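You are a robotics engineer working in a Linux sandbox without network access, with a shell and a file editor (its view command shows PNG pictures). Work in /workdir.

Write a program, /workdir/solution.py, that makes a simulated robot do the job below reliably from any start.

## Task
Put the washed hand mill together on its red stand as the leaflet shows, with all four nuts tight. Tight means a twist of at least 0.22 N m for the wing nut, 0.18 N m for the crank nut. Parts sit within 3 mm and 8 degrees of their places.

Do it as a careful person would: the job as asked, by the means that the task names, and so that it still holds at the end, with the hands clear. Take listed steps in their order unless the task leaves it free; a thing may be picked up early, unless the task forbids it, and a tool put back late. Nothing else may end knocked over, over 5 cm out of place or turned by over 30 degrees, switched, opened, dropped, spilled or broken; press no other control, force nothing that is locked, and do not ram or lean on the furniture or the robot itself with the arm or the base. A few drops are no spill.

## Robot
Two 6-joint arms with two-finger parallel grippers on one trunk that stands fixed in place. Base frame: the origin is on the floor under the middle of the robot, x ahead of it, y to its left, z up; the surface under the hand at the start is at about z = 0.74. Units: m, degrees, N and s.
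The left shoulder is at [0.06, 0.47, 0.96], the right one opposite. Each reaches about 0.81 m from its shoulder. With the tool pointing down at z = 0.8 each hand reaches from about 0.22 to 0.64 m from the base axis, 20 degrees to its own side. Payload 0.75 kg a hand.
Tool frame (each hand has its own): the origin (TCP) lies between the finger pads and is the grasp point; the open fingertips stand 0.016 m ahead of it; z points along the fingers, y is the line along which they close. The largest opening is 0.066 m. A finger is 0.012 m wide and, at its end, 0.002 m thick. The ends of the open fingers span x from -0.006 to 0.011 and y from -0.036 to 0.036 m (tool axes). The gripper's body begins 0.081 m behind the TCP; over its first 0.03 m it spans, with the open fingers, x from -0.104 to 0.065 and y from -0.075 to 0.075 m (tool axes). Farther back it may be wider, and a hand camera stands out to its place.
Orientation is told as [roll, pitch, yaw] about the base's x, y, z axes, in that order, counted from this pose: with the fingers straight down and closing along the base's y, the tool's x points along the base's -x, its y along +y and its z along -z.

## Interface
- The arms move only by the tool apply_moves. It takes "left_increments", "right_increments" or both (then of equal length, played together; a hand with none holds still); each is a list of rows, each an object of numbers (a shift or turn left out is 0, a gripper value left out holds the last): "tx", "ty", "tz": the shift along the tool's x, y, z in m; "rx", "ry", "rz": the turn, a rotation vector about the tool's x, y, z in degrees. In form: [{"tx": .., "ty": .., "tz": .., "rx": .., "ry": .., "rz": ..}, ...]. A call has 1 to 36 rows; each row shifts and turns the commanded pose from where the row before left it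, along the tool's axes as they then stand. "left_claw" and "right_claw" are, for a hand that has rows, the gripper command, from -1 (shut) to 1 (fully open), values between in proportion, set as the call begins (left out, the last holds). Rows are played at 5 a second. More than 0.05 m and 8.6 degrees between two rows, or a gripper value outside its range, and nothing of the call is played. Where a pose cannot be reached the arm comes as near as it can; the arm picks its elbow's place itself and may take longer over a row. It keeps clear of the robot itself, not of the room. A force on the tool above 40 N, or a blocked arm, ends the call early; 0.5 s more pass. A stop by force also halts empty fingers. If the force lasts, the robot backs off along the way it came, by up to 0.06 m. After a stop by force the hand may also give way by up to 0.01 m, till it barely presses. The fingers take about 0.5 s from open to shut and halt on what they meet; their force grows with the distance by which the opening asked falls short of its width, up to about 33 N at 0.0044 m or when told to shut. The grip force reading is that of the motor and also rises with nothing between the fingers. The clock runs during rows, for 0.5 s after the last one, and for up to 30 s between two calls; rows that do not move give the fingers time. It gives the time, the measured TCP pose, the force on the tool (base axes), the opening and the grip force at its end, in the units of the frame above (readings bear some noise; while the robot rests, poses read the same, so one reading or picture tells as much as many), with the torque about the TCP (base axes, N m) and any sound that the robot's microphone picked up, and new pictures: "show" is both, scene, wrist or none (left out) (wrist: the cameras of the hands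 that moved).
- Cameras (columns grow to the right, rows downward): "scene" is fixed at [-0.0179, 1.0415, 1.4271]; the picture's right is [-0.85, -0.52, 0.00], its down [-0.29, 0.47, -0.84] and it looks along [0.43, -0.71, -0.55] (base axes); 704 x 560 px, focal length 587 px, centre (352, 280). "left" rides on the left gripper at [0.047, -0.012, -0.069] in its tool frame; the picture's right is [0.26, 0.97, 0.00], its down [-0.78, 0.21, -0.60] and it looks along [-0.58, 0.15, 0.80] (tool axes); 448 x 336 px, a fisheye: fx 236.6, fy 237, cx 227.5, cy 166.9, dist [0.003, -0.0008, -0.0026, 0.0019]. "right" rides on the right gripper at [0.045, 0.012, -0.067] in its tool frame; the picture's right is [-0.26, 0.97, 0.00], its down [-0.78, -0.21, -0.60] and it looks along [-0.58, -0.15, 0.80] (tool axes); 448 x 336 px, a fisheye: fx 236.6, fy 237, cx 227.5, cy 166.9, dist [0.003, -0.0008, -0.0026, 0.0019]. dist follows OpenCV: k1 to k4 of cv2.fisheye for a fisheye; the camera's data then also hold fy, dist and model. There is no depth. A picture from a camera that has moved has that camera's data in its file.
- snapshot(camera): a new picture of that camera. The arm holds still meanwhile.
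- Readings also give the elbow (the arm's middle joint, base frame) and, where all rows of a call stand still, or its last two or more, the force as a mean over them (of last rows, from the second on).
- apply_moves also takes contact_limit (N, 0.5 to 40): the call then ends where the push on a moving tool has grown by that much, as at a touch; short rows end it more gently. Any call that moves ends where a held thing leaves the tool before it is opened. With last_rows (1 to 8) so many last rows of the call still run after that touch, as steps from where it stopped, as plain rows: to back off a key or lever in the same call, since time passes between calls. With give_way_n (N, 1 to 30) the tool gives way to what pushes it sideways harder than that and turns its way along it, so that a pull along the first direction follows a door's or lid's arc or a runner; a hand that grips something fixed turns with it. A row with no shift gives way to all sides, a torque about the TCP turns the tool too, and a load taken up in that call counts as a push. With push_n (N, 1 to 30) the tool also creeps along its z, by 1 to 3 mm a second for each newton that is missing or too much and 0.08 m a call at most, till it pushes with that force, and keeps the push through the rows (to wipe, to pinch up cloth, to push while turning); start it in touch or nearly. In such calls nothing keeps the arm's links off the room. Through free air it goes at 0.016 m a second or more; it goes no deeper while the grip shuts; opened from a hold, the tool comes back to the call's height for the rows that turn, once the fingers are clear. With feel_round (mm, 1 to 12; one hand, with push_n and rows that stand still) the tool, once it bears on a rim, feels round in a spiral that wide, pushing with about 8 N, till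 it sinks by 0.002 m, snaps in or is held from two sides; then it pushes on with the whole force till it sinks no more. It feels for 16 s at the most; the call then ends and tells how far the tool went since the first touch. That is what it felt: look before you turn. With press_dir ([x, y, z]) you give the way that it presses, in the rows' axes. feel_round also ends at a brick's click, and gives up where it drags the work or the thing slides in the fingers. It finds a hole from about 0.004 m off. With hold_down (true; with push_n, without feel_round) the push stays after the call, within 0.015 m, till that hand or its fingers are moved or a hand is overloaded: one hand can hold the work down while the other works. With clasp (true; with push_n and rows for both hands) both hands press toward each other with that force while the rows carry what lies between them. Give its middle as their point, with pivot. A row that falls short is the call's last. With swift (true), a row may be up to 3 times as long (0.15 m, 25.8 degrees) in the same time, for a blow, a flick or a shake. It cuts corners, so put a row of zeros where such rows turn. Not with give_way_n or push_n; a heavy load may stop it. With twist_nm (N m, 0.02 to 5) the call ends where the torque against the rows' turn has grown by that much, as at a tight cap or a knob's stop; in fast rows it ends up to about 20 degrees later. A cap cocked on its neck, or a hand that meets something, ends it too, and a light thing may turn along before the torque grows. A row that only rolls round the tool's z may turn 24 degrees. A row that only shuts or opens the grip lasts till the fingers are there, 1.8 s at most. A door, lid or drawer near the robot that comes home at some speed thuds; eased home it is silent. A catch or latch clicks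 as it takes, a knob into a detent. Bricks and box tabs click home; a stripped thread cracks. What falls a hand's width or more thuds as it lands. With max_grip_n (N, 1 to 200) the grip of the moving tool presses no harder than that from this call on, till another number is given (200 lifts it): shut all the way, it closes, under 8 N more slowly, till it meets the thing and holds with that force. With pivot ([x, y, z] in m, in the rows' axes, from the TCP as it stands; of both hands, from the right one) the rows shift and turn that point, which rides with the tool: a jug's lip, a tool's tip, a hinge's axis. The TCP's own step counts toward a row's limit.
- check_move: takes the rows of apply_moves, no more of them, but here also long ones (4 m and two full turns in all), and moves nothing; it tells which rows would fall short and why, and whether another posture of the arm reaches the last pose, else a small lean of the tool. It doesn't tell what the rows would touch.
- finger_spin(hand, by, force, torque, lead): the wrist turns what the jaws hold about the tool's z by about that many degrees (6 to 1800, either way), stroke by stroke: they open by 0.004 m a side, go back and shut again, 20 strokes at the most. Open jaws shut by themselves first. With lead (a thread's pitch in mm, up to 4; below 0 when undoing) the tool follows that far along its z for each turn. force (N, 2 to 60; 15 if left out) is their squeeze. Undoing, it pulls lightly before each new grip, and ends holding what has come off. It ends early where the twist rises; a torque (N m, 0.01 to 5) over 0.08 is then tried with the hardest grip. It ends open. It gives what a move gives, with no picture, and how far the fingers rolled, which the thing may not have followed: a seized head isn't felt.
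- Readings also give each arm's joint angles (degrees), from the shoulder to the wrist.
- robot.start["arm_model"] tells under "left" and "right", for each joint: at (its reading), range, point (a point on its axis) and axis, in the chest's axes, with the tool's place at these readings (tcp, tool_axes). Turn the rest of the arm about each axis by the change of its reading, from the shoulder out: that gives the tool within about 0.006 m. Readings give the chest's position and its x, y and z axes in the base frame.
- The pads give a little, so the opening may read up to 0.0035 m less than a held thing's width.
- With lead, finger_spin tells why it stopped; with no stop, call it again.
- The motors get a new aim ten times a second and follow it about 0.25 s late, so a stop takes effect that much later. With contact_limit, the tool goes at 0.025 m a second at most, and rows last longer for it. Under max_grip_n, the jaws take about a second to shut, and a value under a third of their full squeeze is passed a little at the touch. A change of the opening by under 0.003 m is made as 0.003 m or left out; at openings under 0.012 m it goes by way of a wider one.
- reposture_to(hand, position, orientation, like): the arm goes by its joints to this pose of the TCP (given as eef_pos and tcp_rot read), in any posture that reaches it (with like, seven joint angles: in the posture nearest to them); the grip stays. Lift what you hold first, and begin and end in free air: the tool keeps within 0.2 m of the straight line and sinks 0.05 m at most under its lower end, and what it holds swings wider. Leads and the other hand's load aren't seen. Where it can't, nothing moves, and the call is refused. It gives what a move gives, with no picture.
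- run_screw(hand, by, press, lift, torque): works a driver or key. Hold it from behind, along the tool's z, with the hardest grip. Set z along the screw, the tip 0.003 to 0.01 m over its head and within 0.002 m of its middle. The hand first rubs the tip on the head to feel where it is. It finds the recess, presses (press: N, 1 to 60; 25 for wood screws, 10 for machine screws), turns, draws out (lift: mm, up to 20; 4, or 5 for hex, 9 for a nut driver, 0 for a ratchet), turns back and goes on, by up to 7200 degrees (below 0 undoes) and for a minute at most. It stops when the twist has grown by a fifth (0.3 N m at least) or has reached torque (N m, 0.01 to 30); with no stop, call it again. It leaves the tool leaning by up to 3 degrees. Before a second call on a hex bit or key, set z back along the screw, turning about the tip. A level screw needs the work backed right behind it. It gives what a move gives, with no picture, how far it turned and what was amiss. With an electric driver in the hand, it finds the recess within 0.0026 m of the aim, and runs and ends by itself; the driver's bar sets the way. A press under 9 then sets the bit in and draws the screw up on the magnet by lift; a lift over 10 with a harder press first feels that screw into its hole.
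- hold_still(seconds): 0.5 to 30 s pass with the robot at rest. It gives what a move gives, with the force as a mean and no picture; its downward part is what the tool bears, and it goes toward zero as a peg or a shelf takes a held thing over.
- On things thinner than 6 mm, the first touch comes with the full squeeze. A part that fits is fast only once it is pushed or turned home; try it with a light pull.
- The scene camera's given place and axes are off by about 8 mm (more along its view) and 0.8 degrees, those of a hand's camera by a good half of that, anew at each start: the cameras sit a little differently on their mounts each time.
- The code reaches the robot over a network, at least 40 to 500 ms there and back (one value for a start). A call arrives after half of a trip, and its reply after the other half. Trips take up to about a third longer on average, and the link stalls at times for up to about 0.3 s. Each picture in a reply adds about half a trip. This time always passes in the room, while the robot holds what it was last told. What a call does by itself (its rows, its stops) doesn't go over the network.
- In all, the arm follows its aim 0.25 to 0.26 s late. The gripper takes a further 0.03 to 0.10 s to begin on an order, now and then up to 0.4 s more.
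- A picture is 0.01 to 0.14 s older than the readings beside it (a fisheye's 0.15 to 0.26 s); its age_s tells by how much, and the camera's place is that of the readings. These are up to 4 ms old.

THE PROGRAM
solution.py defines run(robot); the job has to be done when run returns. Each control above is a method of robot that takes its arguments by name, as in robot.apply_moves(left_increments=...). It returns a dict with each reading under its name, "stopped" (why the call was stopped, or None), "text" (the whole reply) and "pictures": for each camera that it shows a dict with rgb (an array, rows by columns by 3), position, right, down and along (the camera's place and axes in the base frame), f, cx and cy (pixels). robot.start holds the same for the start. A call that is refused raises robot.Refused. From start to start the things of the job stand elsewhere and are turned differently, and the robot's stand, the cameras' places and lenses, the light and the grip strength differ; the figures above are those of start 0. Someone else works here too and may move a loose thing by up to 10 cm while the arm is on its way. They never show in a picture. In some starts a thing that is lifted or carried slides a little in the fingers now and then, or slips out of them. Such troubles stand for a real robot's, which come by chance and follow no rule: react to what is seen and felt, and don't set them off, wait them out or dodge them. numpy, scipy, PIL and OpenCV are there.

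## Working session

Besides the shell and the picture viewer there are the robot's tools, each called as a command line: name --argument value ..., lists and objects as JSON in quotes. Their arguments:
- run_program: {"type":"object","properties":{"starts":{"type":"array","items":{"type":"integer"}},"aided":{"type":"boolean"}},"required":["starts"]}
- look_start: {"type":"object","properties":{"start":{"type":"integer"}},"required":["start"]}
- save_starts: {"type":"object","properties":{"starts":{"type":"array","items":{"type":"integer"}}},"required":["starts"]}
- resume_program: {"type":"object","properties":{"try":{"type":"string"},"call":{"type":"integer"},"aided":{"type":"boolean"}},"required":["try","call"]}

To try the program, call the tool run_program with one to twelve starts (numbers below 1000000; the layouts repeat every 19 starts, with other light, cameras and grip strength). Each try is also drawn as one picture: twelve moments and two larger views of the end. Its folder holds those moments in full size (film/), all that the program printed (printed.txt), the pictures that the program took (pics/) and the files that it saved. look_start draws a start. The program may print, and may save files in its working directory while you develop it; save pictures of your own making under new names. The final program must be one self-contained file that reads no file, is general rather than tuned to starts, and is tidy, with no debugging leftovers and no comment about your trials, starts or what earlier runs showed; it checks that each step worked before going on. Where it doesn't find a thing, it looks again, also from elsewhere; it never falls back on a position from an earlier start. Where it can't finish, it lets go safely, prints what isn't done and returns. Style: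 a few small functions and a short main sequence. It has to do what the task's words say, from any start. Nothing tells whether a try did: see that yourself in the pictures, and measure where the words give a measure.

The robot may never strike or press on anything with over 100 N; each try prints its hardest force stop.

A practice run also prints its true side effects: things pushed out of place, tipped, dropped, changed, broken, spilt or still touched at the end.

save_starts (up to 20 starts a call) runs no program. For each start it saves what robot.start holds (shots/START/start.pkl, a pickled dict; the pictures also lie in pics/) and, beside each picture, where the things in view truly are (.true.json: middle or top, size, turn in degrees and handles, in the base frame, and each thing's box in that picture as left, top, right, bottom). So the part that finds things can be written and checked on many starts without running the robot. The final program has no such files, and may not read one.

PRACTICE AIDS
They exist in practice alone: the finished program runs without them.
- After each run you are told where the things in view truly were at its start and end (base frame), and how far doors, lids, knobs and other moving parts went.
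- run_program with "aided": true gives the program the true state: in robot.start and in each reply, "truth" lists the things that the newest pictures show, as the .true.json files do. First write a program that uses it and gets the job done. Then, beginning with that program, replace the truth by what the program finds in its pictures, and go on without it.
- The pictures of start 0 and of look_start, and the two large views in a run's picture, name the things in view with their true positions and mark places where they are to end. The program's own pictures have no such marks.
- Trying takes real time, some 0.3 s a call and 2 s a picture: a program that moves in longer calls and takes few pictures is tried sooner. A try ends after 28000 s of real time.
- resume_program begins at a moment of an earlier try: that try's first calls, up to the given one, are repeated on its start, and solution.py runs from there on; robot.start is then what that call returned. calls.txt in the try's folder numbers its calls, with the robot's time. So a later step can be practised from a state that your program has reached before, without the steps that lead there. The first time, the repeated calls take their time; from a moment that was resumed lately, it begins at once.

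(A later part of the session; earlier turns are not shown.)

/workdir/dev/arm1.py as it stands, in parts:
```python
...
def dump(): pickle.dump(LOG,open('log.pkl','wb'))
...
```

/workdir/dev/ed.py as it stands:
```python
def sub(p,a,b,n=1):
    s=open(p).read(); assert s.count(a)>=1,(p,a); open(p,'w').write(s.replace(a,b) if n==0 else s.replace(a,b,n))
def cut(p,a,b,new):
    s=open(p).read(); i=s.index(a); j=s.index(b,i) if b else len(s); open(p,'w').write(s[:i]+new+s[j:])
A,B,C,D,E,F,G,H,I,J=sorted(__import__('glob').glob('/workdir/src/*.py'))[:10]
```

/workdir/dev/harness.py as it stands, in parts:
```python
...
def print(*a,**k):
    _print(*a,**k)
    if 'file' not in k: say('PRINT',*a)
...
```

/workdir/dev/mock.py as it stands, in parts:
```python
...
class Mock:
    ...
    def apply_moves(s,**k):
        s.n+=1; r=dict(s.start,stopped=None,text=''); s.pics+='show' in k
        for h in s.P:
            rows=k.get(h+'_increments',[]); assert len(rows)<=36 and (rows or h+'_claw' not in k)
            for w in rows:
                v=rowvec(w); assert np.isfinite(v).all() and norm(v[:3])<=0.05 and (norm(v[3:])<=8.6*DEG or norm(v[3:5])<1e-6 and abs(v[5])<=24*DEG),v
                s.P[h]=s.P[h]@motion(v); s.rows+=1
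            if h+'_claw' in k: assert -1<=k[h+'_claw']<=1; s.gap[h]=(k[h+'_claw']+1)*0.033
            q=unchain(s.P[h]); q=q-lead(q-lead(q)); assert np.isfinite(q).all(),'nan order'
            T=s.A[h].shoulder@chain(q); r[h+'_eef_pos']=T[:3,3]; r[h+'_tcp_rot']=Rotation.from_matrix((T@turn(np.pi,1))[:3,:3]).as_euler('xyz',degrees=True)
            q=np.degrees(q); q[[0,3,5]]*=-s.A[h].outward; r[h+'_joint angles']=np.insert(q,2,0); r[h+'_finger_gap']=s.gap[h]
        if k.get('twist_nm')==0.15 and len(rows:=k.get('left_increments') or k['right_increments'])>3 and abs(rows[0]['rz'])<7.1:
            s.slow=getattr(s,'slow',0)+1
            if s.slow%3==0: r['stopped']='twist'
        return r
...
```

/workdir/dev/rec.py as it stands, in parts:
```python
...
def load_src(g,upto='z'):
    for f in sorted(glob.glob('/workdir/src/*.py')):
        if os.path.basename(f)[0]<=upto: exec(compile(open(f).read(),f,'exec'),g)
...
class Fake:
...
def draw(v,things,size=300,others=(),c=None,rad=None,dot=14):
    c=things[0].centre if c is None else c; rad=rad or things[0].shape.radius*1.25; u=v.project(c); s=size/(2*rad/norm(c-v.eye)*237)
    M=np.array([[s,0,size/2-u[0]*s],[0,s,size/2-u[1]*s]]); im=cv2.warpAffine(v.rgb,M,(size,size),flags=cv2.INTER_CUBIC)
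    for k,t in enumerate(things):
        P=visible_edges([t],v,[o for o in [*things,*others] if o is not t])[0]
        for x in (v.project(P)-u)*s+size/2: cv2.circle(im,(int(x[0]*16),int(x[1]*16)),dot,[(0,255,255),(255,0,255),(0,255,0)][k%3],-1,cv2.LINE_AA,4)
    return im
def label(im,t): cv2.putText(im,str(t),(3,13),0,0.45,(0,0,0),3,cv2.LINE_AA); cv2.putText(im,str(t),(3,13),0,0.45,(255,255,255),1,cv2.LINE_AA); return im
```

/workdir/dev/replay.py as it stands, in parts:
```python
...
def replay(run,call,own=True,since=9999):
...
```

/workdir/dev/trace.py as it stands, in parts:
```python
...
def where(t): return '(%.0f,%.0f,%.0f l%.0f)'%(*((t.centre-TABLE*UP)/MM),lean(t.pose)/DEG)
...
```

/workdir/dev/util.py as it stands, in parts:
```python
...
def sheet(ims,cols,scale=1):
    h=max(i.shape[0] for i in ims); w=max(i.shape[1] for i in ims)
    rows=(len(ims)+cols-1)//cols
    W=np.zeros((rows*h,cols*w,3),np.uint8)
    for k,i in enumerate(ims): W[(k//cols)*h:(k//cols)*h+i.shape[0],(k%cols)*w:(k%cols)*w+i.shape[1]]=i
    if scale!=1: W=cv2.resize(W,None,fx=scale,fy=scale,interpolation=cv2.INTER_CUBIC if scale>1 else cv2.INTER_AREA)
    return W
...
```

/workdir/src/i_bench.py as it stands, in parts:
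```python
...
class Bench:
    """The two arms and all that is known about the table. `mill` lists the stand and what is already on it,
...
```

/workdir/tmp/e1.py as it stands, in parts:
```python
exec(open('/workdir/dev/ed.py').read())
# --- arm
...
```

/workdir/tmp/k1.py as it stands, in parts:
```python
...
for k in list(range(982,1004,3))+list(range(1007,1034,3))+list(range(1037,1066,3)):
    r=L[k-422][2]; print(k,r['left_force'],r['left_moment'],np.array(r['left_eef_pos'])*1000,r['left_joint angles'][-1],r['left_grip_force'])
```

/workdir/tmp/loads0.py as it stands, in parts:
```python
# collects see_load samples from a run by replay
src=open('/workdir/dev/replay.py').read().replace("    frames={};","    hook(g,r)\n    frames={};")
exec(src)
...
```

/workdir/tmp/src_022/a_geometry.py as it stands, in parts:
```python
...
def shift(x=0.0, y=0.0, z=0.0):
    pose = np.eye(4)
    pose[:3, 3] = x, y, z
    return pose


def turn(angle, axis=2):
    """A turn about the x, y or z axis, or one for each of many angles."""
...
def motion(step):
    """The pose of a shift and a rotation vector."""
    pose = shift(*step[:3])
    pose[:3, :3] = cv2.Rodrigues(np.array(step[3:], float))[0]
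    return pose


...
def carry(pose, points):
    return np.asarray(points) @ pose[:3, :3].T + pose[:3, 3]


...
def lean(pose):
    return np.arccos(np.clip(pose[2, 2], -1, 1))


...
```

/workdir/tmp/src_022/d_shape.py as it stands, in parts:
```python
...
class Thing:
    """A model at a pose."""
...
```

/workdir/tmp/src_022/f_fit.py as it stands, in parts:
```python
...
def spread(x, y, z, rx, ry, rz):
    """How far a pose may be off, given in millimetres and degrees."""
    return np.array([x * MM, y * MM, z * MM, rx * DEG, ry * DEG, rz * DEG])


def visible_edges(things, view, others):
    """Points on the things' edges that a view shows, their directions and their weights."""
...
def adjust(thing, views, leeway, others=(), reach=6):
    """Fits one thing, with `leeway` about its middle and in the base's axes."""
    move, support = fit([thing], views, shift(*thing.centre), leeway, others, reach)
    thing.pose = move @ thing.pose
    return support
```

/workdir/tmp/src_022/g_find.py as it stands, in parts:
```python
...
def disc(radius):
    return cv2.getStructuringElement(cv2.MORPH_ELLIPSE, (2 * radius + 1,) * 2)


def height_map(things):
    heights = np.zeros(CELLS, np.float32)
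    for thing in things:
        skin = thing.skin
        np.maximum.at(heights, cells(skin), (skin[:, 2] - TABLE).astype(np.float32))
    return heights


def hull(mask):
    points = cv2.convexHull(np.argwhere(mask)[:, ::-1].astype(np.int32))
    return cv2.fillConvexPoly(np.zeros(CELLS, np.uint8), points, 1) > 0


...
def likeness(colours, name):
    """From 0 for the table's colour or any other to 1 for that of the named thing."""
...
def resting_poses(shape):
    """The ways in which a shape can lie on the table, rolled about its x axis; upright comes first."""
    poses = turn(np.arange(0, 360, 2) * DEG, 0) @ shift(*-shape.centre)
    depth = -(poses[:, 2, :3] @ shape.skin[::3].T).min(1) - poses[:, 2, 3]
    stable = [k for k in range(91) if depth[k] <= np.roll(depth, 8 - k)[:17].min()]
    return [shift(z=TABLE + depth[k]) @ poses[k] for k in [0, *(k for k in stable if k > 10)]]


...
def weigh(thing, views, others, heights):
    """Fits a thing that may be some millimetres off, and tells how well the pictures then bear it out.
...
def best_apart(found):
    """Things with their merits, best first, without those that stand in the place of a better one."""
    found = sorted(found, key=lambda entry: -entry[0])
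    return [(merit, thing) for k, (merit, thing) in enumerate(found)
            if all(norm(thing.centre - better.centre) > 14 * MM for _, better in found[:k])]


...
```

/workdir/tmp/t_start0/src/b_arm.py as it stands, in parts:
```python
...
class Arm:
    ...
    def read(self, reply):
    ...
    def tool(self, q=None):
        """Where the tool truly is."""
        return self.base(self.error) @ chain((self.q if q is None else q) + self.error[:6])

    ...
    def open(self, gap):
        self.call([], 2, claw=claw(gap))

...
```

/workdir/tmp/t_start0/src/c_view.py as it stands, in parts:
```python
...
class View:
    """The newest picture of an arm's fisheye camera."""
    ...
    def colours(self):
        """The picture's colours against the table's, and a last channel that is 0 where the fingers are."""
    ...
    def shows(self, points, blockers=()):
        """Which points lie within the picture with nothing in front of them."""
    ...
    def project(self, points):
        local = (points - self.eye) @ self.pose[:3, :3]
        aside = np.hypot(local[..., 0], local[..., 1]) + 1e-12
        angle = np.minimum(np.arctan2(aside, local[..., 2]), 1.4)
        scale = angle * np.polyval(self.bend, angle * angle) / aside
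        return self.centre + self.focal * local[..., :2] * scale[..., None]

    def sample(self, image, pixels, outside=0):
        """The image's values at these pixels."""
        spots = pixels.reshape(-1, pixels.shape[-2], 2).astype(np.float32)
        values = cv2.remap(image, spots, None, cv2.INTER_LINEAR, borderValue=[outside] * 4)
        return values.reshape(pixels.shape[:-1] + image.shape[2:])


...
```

```bash
cd /workdir && export OMP_NUM_THREADS=1; grep -B2 "!! call.*left the tool" runs/023_start144/say.txt runs/023_start136/say.txt -h | grep -v "^--" | cut -c1-62 | sed 's/call Trouble the left arm was stopped//' | paste - - - | cut -c1-170; python3 - <<'EOF'
import pickle,glob
for f in sorted(glob.glob('runs/023_start1[34][92]/drop_0[0-6].pkl')):
    r=pickle.load(open(f,'rb')); print(f[14:],r['name'],len(r['near']),[None if v['truth'] is None else len(v['truth']) for v in r['near']],[v['side'][0] for v in r['near']])
EOF
```

```text
[190]    glide withdraw [0.0 0.0 30.0] miss [-1.5 -0.3 -2.5] 0	[191]    load bush sup 0.58/0.64 [0.1 -0.0 0.1 -0.0 -0.3 0.0] 	[192] !!  (stopped in row
[460]    shut 22.4 of 23.4 True	[461]    load bush sup 0.60/0.64 [-0.5 0.9 0.3 0.2 0.1 -1.0] g	[462] !!  (stopped in row
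[499]    glide withdraw [0.0 0.0 30.0] miss [-1.3 1.0 -3.2] 0.	[500]    load bush sup 0.58/0.61 [0.1 -0.0 -0.0 -0.0 -0.0 0.0]	[501] !!  (stopped in row
[664]    glide withdraw [0.0 0.0 30.0] miss [-0.3 0.1 -2.8] 0.	[665]    load bush sup 0.57/0.60 [-0.0 0.0 0.0 -0.0 -0.2 -0.0]	[666] !!  (stopped in row
[829]    glide withdraw [0.0 0.0 30.0] miss [-1.0 1.3 -3.2] 0.	[830]    load bush sup 0.61/0.62 [0.0 0.0 -0.1 -0.0 -0.2 -0.0]	[831] !!  (stopped in row
[815]    glide set_down [2.2 0.2 -22.5] miss [0.1 -0.4 -0.9] 0	[816]    glide set_down [-0.1 0.4 -4.6] miss [0.0 -0.7 1.6] 0.	[818] !!  (stopped in row
139/drop_00.pkl bush 4 [0, 0, 0, 0] ['r', 'r', 'r', 'r']
139/drop_02.pkl sweeper 4 [0, 0, 0, 0] ['l', 'l', 'l', 'l']
139/drop_05.pkl shaft 4 [0, 0, 0, 0] ['l', 'l', 'l', 'l']
142/drop_00.pkl bush 4 [0, 0, 0, 0] ['r', 'r', 'r', 'r']
142/drop_02.pkl sweeper 4 [0, 0, 0, 0] ['r', 'r', 'r', 'r']
142/drop_05.pkl shaft 4 [0, 0, 0, 0] ['r', 'r', 'r', 'r']
```

```bash
cd /workdir && export OMP_NUM_THREADS=1; grep -B8 "^ValueError" runs/023_start133/say.txt | grep File | tail -3 | cut -c1-100; cat > dev/dropdata.py <<'EOF'
# loads the drop experiment's records: rec=drop(f) with views (near, close), known things, bench
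exec(open('/workdir/dev/rec.py').read()); load_src(globals())
np.set_printoptions(precision=1,suppress=True,linewidth=200)
S0=pickle.load(open('/workdir/shots/0/start.pkl','rb')); DROPS=sorted(glob.glob('/workdir/runs/0*/drop_*.pkl'))
def drop(f):
    r=pickle.load(open(f,'rb')); b=Bench(Fake(S0)); r['key']=f[23:26]+'/'+f[-6:-4]
    for a in b.arms: a.__dict__.update(r['arms'][a.side])
    def view(d):
        v=View.__new__(View); v.__dict__.update(d); v.rgb=cv2.imdecode(d['png'],1); v.arm=next(a for a in b.arms if a.side==d['side']); return v
    r['near']=[view(d) for d in r['near']]; r['close']=[view(d) for d in r['close']]
    b.things=[Thing(*k) for k in r['known']]; b.mill=b.things[:1]; b.keep_off=(cv2.imdecode(r['keep_off'],0)/500).astype(np.float32); b.ground=hull(height_map(b.things)); r['bench']=b
    return r
EOF
cat > tmp/v1.py <<'EOF'
exec(open('/workdir/dev/dropdata.py').read())
R={(r:=drop(f))['key']:r for f in DROPS}; print([(k,r['name']) for k,r in R.items() if r['name'] in('shaft','bush','sweeper')])
ims=[label(R[k]['near'][i].rgb.copy(),k) for k,i in(('133/06',0),('133/06',2),('139/05',0),('139/05',2),('142/05',0),('142/05',2))]
cv2.imwrite('tmp/a.png',sheet(ims,3)[...,::-1])
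EOF
python3 tmp/v1.py
```

```text
  File "/workdir/src/j_mill.py", line 154, in make_ready
  File "/workdir/src/j_mill.py", line 125, in ferry_plan
  File "/workdir/src/j_mill.py", line 110, in stopovers
[('133/00', 'bush'), ('133/01', 'bush'), ('133/02', 'sweeper'), ('133/03', 'bush'), ('133/05', 'shaft'), ('133/06', 'shaft'), ('133/08', 'sweeper'), ('133/09', 'sweeper'), ('136/00', 'bush'), ('136/01', 'bush'), ('136/02', 'sweeper'), ('139/00', 'bush'), ('139/02', 'sweeper'), ('139/05', 'shaft'), ('142/00', 'bush'), ('142/02', 'sweeper'), ('142/05', 'shaft'), ('144/00', 'bush'), ('144/01', 'bush'), ('144/02', 'sweeper'), ('150/00', 'bush'), ('150/02', 'sweeper')]
```

View /workdir/tmp/a.png

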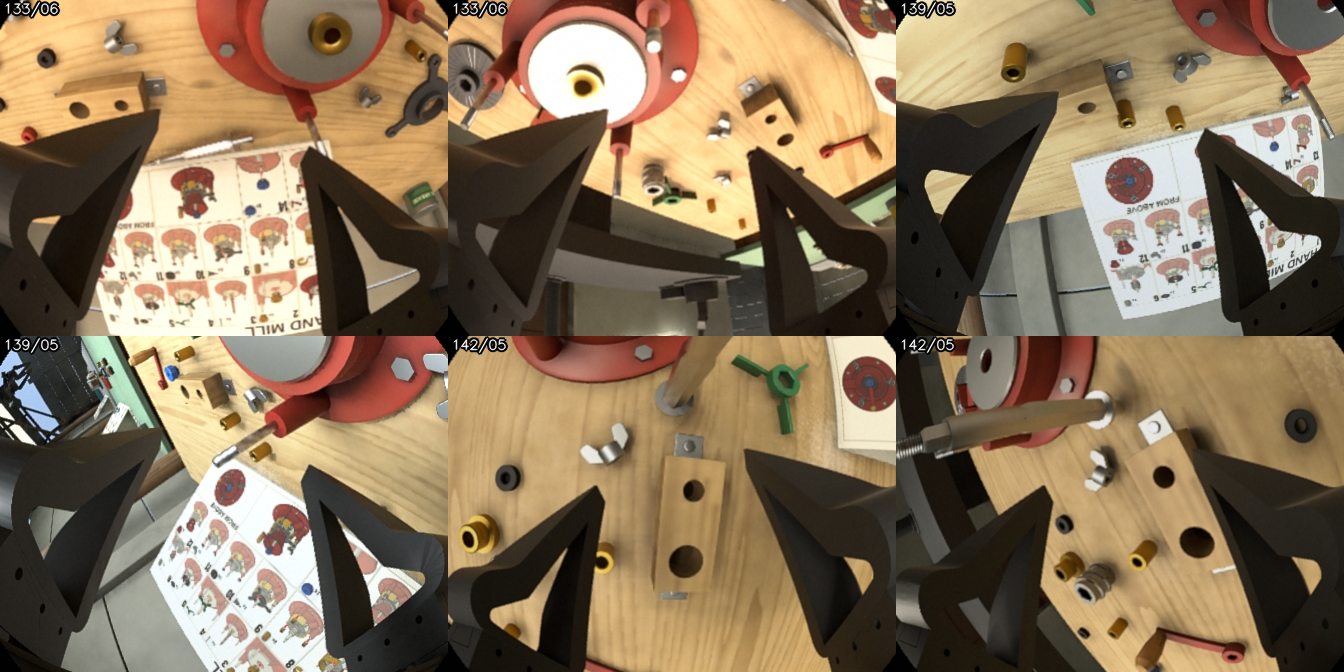

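```bash
cd /workdir && export OMP_NUM_THREADS=1; cp -r src tmp/src_023; cat > tmp/g_new.py <<'EOF'


def alike(thing, name):
    return likeness(np.array(COLOURS[thing.name]), name) > 0.4


def evidence(views, name, others):
    """A function that tells how much points look like the named thing, in those of the views
    where no known thing hides them or looks alike behind them."""
    def at(points):
        like, depth = np.moveaxis([view.sample(m, view.project(points)) for view, m in zip(views, maps)], -1, 0)
        seen = depth > [norm(points - view.eye, axis=-1) for view in views]
        return (like * seen).sum(0) / (seen.sum(0) + 0.7)

    maps = []
    for view in views:
        depth = 0.4 * view.colours[..., 3].astype(np.float32)
        for other in others:
            skin = other.skin[view.shows(other.skin)]
            reach = norm(skin - view.eye, axis=1) * (not alike(other, name))
            np.minimum.at(depth, tuple(view.project(skin).astype(int).T[::-1]), reach.astype(np.float32))
        maps.append(np.dstack([likeness(view.colours[..., :3], name), cv2.erode(depth, disc(2))]).astype(np.float32))
    return at


def sightings(views, name, others, area, count):
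    """The places, on the table or on the known things, that look most like the named thing."""
    at, ground = evidence(views, name, others), np.dstack([X, Y, TABLE + height_map(others)])[::2, ::2]
    layers = np.array([at(ground + rise * MM * UP) for rise in (4, 12, 20, 28)]) * area[::2, ::2]
    score = cv2.GaussianBlur(layers.max(0) ** 2, (0, 0), min(SHAPES[name].radius / (8 * MM), 4))
    peaks = np.argwhere((score == cv2.dilate(score, disc(7))) & (score > 0.004))
    return [ground[i, j] + (4 + 8 * layers[:, i, j].argmax()) * MM * UP
            for i, j in sorted(peaks, key=lambda peak: -score[tuple(peak)])[:count]]


def likely_poses(shape, at, point):
    """Poses near a point that climb from many orientations to the best evidence, each with whether it may tilt:
    first from the ways in which the shape rests on the table, then from any."""
    random = np.random.default_rng(0)
    skin = random.choice(shape.skin, 80) - shape.centre
    resting = np.concatenate([turn(np.arange(0, 360, 20) * DEG) @ rest for rest in resting_poses(shape)])
    groups = [(turns, 0, 3) for turns in resting[:, :3, :3].reshape(-1, 18, 3, 3)]
    for turns, loose, count in [*groups, (Rotation.random(150, random_state=0).as_matrix(), 1, 20)]:
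        centres, each = np.tile(point, (len(turns), 1)), np.arange(len(turns))
        for size in np.geomspace(1, 0.06, 30):
            steps = size * random.normal(size=(2, 10, len(turns), 3)) * (np.arange(10) > 0)[:, None, None]
            centres = point + np.clip(centres - point + 0.4 * shape.radius * steps[0], -shape.radius, shape.radius)
            spins = Rotation.from_rotvec(0.2 * steps[1].reshape(-1, 3) * (loose, loose, 1))
            turns = spins.as_matrix().reshape(10, -1, 3, 3) @ turns
            points = skin @ turns.swapaxes(2, 3) + centres[:, :, None]
            sunk = TABLE - points[..., 2].min(2, keepdims=True)
            lift = (np.maximum(sunk, 0) if loose else sunk) * UP
            scores = at(points + lift[:, :, None]).mean(2)
            centres, turns = (centres + lift)[scores.argmax(0), each], turns[scores.argmax(0), each]
        for k in np.argsort(-scores.max(0))[:count]:
            yield motion(np.r_[centres[k], Rotation.from_matrix(turns[k]).as_rotvec()]) @ shift(*-shape.centre), loose


def tumbled(name, views, point, others):
    """The best fit of a thing near a point, however it lies, and its merit."""
    others = [other for other in others if norm(other.centre - point) < other.shape.radius + 0.15]
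    found, heights = [], height_map(others)
    for pose, loose in likely_poses(SHAPES[name], evidence(views, name, others), point):
        thing, tilt = Thing(name, pose), 8 if loose else 0.01
        adjust(thing, views, spread(3, 3, 3, tilt, tilt, 8), others, 9)
        found.append((weigh(thing, views, others, heights) - 0.03 * loose, thing))
    return best_apart(found)[0]
EOF
cat > tmp/v2.py <<'EOF'
exec(open('/workdir/dev/dropdata.py').read())
if 'tumbled' not in globals(): exec(open('tmp/g_new.py').read()); COLOURS['shaft']=STEEL
def mid(t): S=t.shape.skin; return carry(t.pose,(S.min(0)+S.max(0))/2)
ims=[]; sel=sys.argv[2:]
for f in [f for f in DROPS if not sel or f[23:26]+'/'+f[-6:-4] in sel][int(sys.argv[1])::2]:
    r=drop(f); b=r['bench']; t=r['truth']; name=r['name']; t0=time.time()
    area=(X>0.22)&(b.keep_off==0)&(np.hypot(X-r['spot'][0],Y-r['spot'][1])<0.2)
    P=sightings(r['near'],name,b.things,area,4); out=f"{r['key']} {name[:7]:7s} n{len(P)}"
    if r['close']:
        d=[norm(p-t['centre']) for p in P]; k=next((k for k,x in enumerate(d) if x<SHAPES[name].radius),None)
        m,x=tumbled(name,r['close'],P[k] if k is not None else np.array(t['centre']),b.things); V=r['close']
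        out+=f" rank {k} m {m:.2f}/{r['support']:.2f} err {norm(mid(x)-t['centre'])/MM:.0f} lean {lean(x.pose)/DEG:.0f}/{t['tilt']}"
    else:
        V=r['near']; F=[]
        for p in P[:2]:
            F.append(tumbled(name,V,p,b.things)); out+=f" m {F[-1][0]:.2f} l{lean(F[-1][1].pose)/DEG:.0f}"
            if F[-1][0]>0.55: break
        if not F: print(out); continue
        m,x=max(F,key=cheapest)
    v=max(V,key=lambda v:len(visible_edges([x],v,b.things)[0])/norm(v.eye-x.centre)); pickle.dump(label(draw(v,[x],160,b.things,rad=max(x.shape.radius*1.2,0.03),dot=8),f"{r['key']} {m:.2f}"),open('tmp/v2_%s.pkl'%r['key'].replace('/','_'),'wb'))
    print(out,'%.0fs'%(time.time()-t0),flush=True)
EOF
(timeout 570 python3 tmp/v2.py 0 > tmp/v2_0.txt 2>&1 &); timeout 570 python3 tmp/v2.py 1 > tmp/v2_1.txt 2>&1; sleep 5; sort tmp/v2_0.txt tmp/v2_1.txt | cut -c1-120
```

```text
133/00 bush    n2 rank 0 m 0.66/0.66 err 4 lean 0/0 6s
133/01 bush    n4 rank 0 m 0.65/0.65 err 3 lean 73/74 5s
133/02 sweeper n1 rank 0 m 0.64/0.63 err 23 lean 0/0 6s
133/03 bush    n3 rank 0 m 0.65/0.65 err 3 lean 74/74 5s
133/05 shaft   n4 rank None m 0.28/0.62 err 130 lean 65/0 6s
133/06 shaft   n4 rank 1 m 0.43/0.48 err 47 lean 94/94 6s
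133/08 sweeper n1 rank 0 m 0.57/0.57 err 2 lean 0/0 6s
133/09 sweeper n1 m 0.65 l180 7s
133/10 wing nu n4 rank 2 m 0.54/0.55 err 4 lean 90/90 6s
133/11 guard   n3 rank 0 m 0.68/0.73 err 5 lean 177/4 8s
133/12 auger   n4 m 0.46 l92 m 0.23 l7 13s
133/13 spacer  n2 m 0.61 l90 7s
133/14 hopper  n1 m 0.69 l72 7s
133/15 crank   n3 m 0.24 l90 m 0.23 l90 14s
133/16 eared p n4 m 0.58 l0 12s
133/17 crank n n4 m 0.72 l0 6s
133/18 buffer  n4 m 0.38 l25 m 0.67 l178 11s
133/19 round p n4 m 0.30 l37 m 0.24 l180 11s
136/00 bush    n2 rank 0 m 0.66/0.66 err 1 lean 75/74 6s
136/01 bush    n1 rank 0 m 0.68/0.69 err 1 lean 179/180 5s
136/02 sweeper n1 rank 0 m 0.68/0.68 err 20 lean 0/0 7s
139/00 bush    n4 m 0.67 l179 7s
139/02 sweeper n2 m 0.67 l180 7s
139/05 shaft   n4 m 0.35 l94 m 0.35 l94 16s
139/10 hopper  n1 m 0.78 l72 8s
139/11 eared p n4 m 0.64 l180 12s
139/12 crank   n2 rank 0 m 0.53/0.62 err 59 lean 67/81 6s
139/13 spacer  n3 rank 0 m 0.71/0.71 err 5 lean 91/90 5s
139/14 round p n4 rank 0 m 0.76/0.75 err 5 lean 0/0 6s
139/15 guard   n2 rank 0 m 0.79/0.78 err 4 lean 180/0 7s
139/16 buffer  n4 rank 1 m 0.66/0.69 err 6 lean 17/18 5s
139/17 auger   n4 rank None m 0.48/0.54 err 6 lean 92/90 6s
139/19 crank n n4 m 0.75 l179 7s
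142/00 bush    n4 m 0.64 l179 7s
142/02 sweeper n2 m 0.63 l0 8s
142/05 shaft   n4 m 0.48 l125 m 0.40 l94 13s
142/10 auger   n4 m 0.36 l93 m 0.38 l103 12s
142/11 crank n n4 m 0.77 l3 6s
142/13 crank   n2 m 0.52 l84 m 0.38 l90 15s
142/14 guard   n4 m 0.74 l0 9s
142/15 eared p n4 m 0.66 l3 13s
142/16 buffer  n4 m 0.64 l27 5s
142/17 round p n4 m 0.68 l0 8s
142/19 spacer  n4 rank None m 0.79/0.78 err 3 lean 180/180 5s
144/00 bush    n3 rank 0 m 0.60/0.61 err 2 lean 74/74 5s
144/01 bush    n2 rank 0 m 0.60/0.60 err 2 lean 179/180 6s
150/00 bush    n3 rank 0 m 0.71/0.70 err 6 lean 179/180 5s
```

```bash
cd /workdir && cat > tmp/v3.py <<'EOF'
import sys,pickle,cv2; sys.path.insert(0,'dev'); from util import sheet
cv2.imwrite('tmp/a.png',sheet([pickle.load(open('tmp/v2_%s.pkl'%k.replace('/','_'),'rb')) for k in sys.argv[1:]],6)[...,::-1])
EOF
python3 tmp/v3.py 133/05 133/06 139/05 142/05 133/09 139/02 133/12 139/17 142/10 139/12 142/13 139/11 142/17 142/16 142/15 139/10 142/19 133/16
```

```text
(no output)
```

View /workdir/tmp/a.png

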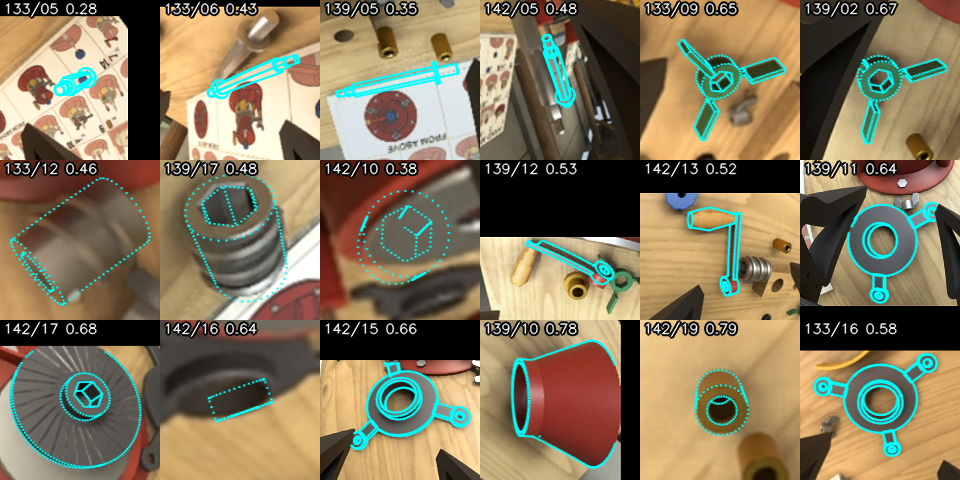

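```bash
cd /workdir && export OMP_NUM_THREADS=1; python3 - <<'EOF'
exec(open('dev/ed.py').read()); p='tmp/g_new.py'
cut(p,"def evidence","def sightings",'''def evidence(views, name, others, keep_off):
    """A function that tells how much points look like the named thing, by colour or by edges that nothing
    explains, in those of the views where no known thing hides them or looks alike behind them."""
    def at(points):
        like, depth = np.moveaxis([view.sample(m, view.project(points)) for view, m in zip(views, maps)], -1, 0)
        seen = depth > [norm(points - view.eye, axis=-1) for view in views]
        return (like * seen).sum(0) / (seen.sum(0) + 0.7)

    leaflet = np.dstack([X, Y, TABLE + keep_off / 2])[(keep_off > 10 * MM) & (keep_off < 0.28)]
    skins, maps = [(leaflet, False), *((other.skin, unlike(other, name)) for other in others)], []
    for view in views:
        depth = SIGHT * view.colours[..., 3]
        for skin, plain in skins:
            shown = view.shows(skin)
            reach = norm(skin - view.eye, axis=1) * plain
            np.minimum.at(depth, tuple(view.project(skin[shown]).astype(int).T[::-1]), reach[shown])
        edges = np.clip(norm(np.dstack(view.gradients), axis=2) / 250 - 0.6, 0, 1)
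        edges = cv2.morphologyEx(edges * (cv2.erode(depth, disc(5)) == SIGHT), cv2.MORPH_CLOSE, disc(5))
        like = 0.7 * likeness(view.colours[..., :3], name) + 0.3 * edges
        maps.append(np.dstack([like, cv2.erode(depth, disc(2))]).astype(np.float32))
    return at


''')
cut(p,"def alike","def evidence",'''SIGHT = 0.375


def unlike(thing, name):
    """Which points on a thing differ in colour from the named one. The stand has a steel floor and steel studs."""
    x, y, z = thing.shape.skin.T / MM
    steel = (thing.name == 'stand') & ((z > 62) | (z > 49) & (np.hypot(x, y) < 52))
    return likeness(np.where(steel[:, None], STEEL, COLOURS[thing.name]), name) < 0.4


''')
sub(p,"def sightings(views, name, others, area, count)","def sightings(views, name, others, keep_off, area, count)")
sub(p,"def tumbled(name, views, point, others)","def tumbled(name, views, point, others, keep_off)")
sub(p,"evidence(views, name, others),","evidence(views, name, others, keep_off),",0)
sub(p,"(score > 0.004)","(score > 0.002)")
cut(p,"        for k in np.argsort(-scores","def tumbled",'''        scores = scores.max(0)
        for _ in range(count):
            k = scores.argmax()
            yield motion(np.r_[centres[k], Rotation.from_matrix(turns[k]).as_rotvec()]) @ shift(*-shape.centre), loose
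            scores -= norm(centres - centres[k], axis=1) / shape.radius + norm(turns - turns[k], axis=(1, 2)) < 0.5


''')
sub(p,"(turns, 0, 3)","(turns, 0, 6)")
p='tmp/v2.py'
sub(p,"b.things,area,4)","b.things,b.keep_off,area,6)"); sub(p,"),b.things); V=","),b.things,b.keep_off); V="); sub(p,"p,b.things))","p,b.things,b.keep_off))")
EOF
K="133/05 133/06 139/05 142/05 133/12 139/17 142/10 139/12 142/13 133/10 142/16 142/19 133/01 139/16"; (timeout 570 python3 tmp/v2.py 0 $K > tmp/v2_0.txt 2>&1 &); timeout 570 python3 tmp/v2.py 1 $K > tmp/v2_1.txt 2>&1; sleep 15; sort tmp/v2_0.txt tmp/v2_1.txt | cut -c1-120
```

```text
133/01 bush    n6 rank 0 m 0.65/0.65 err 3 lean 73/74 6s
133/05 shaft   n6 rank 0 m 0.61/0.62 err 4 lean 0/0 8s
133/06 shaft   n6 rank 0 m 0.48/0.48 err 5 lean 94/94 7s
133/10 wing nu n6 rank 0 m 0.54/0.55 err 4 lean 89/90 7s
133/12 auger   n6 m 0.33 l90 m 0.46 l91 14s
139/05 shaft   n5 m 0.33 l89 m 0.35 l94 17s
139/12 crank   n6 rank 0 m 0.58/0.62 err 4 lean 81/81 7s
139/16 buffer  n6 rank 1 m 0.66/0.69 err 6 lean 16/18 6s
139/17 auger   n6 rank None m 0.54/0.54 err 6 lean 91/90 7s
142/05 shaft   n6 m 0.46 l0 m 0.34 l57 15s
142/10 auger   n6 m 0.50 l91 m 0.24 l177 15s
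142/13 crank   n6 m 0.48 l71 m 0.51 l84 16s
142/16 buffer  n6 m 0.80 l179 7s
142/19 spacer  n6 rank 1 m 0.78/0.78 err 3 lean 180/180 5s
```

```bash
cd /workdir && for s in 147 137 139; do echo "# $s"; grep -B5 -m1 "!! call.*\(force on\|blocked\)" runs/023_start$s/say.txt | cut -c1-125; done; echo "# 138"; grep -B7 -m1 "!! take" runs/023_start138/say.txt | cut -c1-125; echo "# 142"; grep -B6 "!! take.*missed" runs/023_start142/say.txt | cut -c1-125; grep -h "thing crank nut\|thing stand" runs/023_start151/say.txt; grep -h "of 21" runs/023_*/say.txt | grep found | cut -d' ' -f3 | xargs
```

```text
# 147
[523]    roll 10 j5 40 gap 19.4 F [-8.2 5.3 9.7] M 0.17
[523] twist 0.17 j5 40 [-8.2 5.3 9.7]
[524]    roll 8 j5 46 gap 20.5 F [-15.7 9.0 1.9] M 0.67
[524] twist 0.67 j5 46 [-15.7 9.0 1.9]
[525]    roll -4 j5 46 gap 20.5 F [-12.9 5.5 4.1] M 0.21
[526] !! call Trouble the left arm was stopped (stopped in row 1 (left hand): the force on the tool passed its limit at 51 N 
# 137
[183]    shut 30.7 of 31.2 True
[184]    load round plate sup 0.66/0.66 [-0.2 0.7 0.2 -0.0 -0.2 -0.4] gap 30.7 true-est [-4.0 -0.5 -0.7] tilt 0 z 9
[185]    glide withdraw [0.0 0.0 30.0] miss [-2.7 1.0 -9.8] 0.9deg F [3.2 -1.4 -5.6]
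[186]    glide withdraw [2.7 -1.0 9.8] miss [-1.6 0.6 -2.6] 0.6deg F [5.8 -1.6 -6.2]
[187]    load round plate sup 0.63/0.64 [0.0 -0.0 0.0 0.0 -0.7 -0.0] gap 30.7 true-est [-3.5 -0.1 -0.2] tilt 0 z 37
[188] !! call Trouble the left arm was stopped (stopped in row 7 (left hand): the arm was blocked; the commanded pose is now 
# 139
[383]    glide settle [-1.4 0.6 -0.9] miss [1.4 -0.5 0.9] 0.4deg F [2.4 -1.7 9.1]
[384]    shut 37.6 of 38.6 True
[385]    load wing nut sup 0.49/0.49 [0.2 0.9 -0.1 -0.1 -0.1 0.2] gap 37.6 true-est [44.4 -195.0 -0.0] tilt 90 z 9
[386]    glide withdraw [0.0 0.0 30.0] miss [-0.6 0.5 -1.2] 0.5deg F [0.4 -0.5 -2.3]
[387]    load wing nut sup 0.51/0.51 [-0.1 -0.1 -0.0 -0.0 0.0 0.2] gap 37.6 true-est [44.8 -195.6 -28.9] tilt 90 z 9
[388] !! call Trouble the left arm was stopped (stopped in row 26 (left hand): the force on the tool passed its limit at 40 N
# 138
[216]    glide settle [-1.3 -1.1 -1.9] miss [1.5 1.2 0.7] 0.4deg F [2.9 2.5 -1.6]
[217]    glide settle [-1.5 -1.2 -0.7] miss [-1.5 -1.0 -0.4] 0.3deg F [3.8 2.3 -2.1]
[218]    glide settle [1.5 1.0 0.4] miss [-0.4 -0.3 -0.5] 0.3deg F [-2.7 -2.3 1.0]
[219]    glide take [0.4 0.3 -19.0] miss [0.0 -0.9 0.6] 0.3deg F [-0.6 0.7 2.0]
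[220]    glide settle [-0.0 0.9 -2.1] miss [-0.3 -1.0 -1.8] 0.4deg F [-1.0 -1.3 0.5]
[221]    glide settle [0.3 1.0 1.8] miss [0.6 0.6 0.3] 0.2deg F [2.1 1.9 -1.1]
[222]    shut 0.0 of 18.0 False
[222] !! take Trouble the fingers have missed the spacer
# 142
[324]    glide settle [-0.5 -4.2 -7.7] miss [1.5 5.4 6.5] 2.7deg F [-4.3 -0.4 24.5]
[325]    glide settle [-1.5 -5.4 -6.5] miss [1.2 5.5 6.1] 2.8deg F [-3.7 0.2 24.1]
[326]    glide settle [-1.2 -5.5 -6.1] miss [0.9 5.8 6.0] 2.7deg F [-4.0 1.7 25.5]
[327]    glide settle [-0.9 -5.8 -6.0] miss [1.1 5.9 5.7] 2.7deg F [-3.7 2.5 30.4]
[328]    glide settle [-1.1 -5.9 -5.7] miss [1.1 6.0 5.7] 2.7deg F [-6.2 2.3 27.4]
[329]    shut 9.9 of 38.6 False
[329] !! take Trouble the fingers have missed the wing nut
[39]    thing stand (453,257,22 l0)
[39]    thing crank nut (605,47,10 l0)
21 21 21 21 21 20 21 21 21 21 21 21
```

```bash
cd /workdir && export OMP_NUM_THREADS=1; show(){ awk -v a=$2 -v b=$3 '{n=substr($1,2)+0} n>=a&&n<=b' runs/$1/say.txt | grep -v "truth\|see_mill\|PRINT" | cut -c1-110; }; grep "wrench" runs/023_start147/say.txt | head -1; show 023_start147 515 522; show 023_start147 527 538;  python3 - <<'EOF'
exec(open('dev/replay.py').read())
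g,b,fr,L=replay('023_start137',187); globals().update({k:v for k,v in g.items() if k!='L'}); a=b.arms[1]
print([a.tool(q)[:3,3]/MM for q in [a.q,*fr['move']['path']]],[q/DEG for q in [a.q,*fr['move']['path']]],len(L[188][1]['left_increments']))
a.read(L[188][2]); print(a.tool()[:3,3]/MM,a.q/DEG,L[188][2]['left_force'],[(o/DEG) for o in fr['call']['orders'][5:7]])
EOF
```

```text
[460] wrench left tilt 0
[515] nut 103.7 j5 -63 gap 20.9
[516]    roll 225 j5 162 gap 20.9 F [3.8 -1.4 3.9] M 0.02
[518]    turn wing nut sup 0.62 yaw 23
[519]    glide settle [1.9 -2.1 4.8] miss [-1.0 1.2 0.8] 0.2deg F [0.7 -0.3 -1.3]
[520] nut 103.2 j5 -61 gap 20.9
[521] !! call Trouble the left arm was stopped (stopped in row 13 (left hand): the torque grew by the amount a
[522]    roll 11 j5 30 gap 19.8 F [-7.2 2.7 6.7] M 0.10
[522] twist 0.10 j5 30 [-7.2 2.7 6.7]
[528]    glide withdraw [0.0 0.0 45.0] miss [-0.4 1.4 -2.0] 0.2deg F [0.8 -1.1 -1.4]
[530] seated 1.0 wing nut [0.2 1.0] sup 0.69 true-est [0.5 -6.0 0.1] tilt 0 z 113
[530] wrench left tilt 0
[532]    glide approach_nut [1.4 1.2 -22.7] miss [-0.6 -1.0 0.2] 0.1deg F [-0.2 -0.6 0.9]
[534]    turn wing nut sup 0.59 yaw -31
[535]    glide settle [0.6 1.0 -3.8] miss [-0.6 1.9 -3.2] 0.6deg F [-3.6 2.0 -0.6]
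[536]    glide settle [0.6 -1.9 3.2] miss [2.5 -0.5 2.7] 0.4deg F [1.8 -1.5 -0.6]
[537]    glide settle [-2.5 0.5 -2.7] miss [0.7 0.3 -0.1] 0.3deg F [2.1 -2.4 -1.2]
[538] nut 102.3 j5 -7 gap 20.9
[array([624.7, 205. , 795.1]), array([624.7, 205. , 875.1]), array([ 451.1,  161.3, 1056. ]), array([451.1, 161.3, 976. ])] [array([-22. ,  52. ,  61.4, -12.3,  45.9,  26.3]), array([-22. ,  45.7,  57.5, -10.9,  56. ,  24. ]), array([-42.2,  13.6,  76.2,  10.3,  71.2, -30.2]), array([-42.1,  15.5,  88.9,  11.9,  57. , -33.8])] 24
[610.1 211.  807.8] [-22.1  51.3  58.7 -10.6  55.5  23.9] [-0.6, 0.0, -3.6] [array([-22.1,  43.5,  57.5, -10.9,  56. ,  23.8]), array([-24. ,  40.6,  59.2,  -8.9,  57.4,  18.9])]
```

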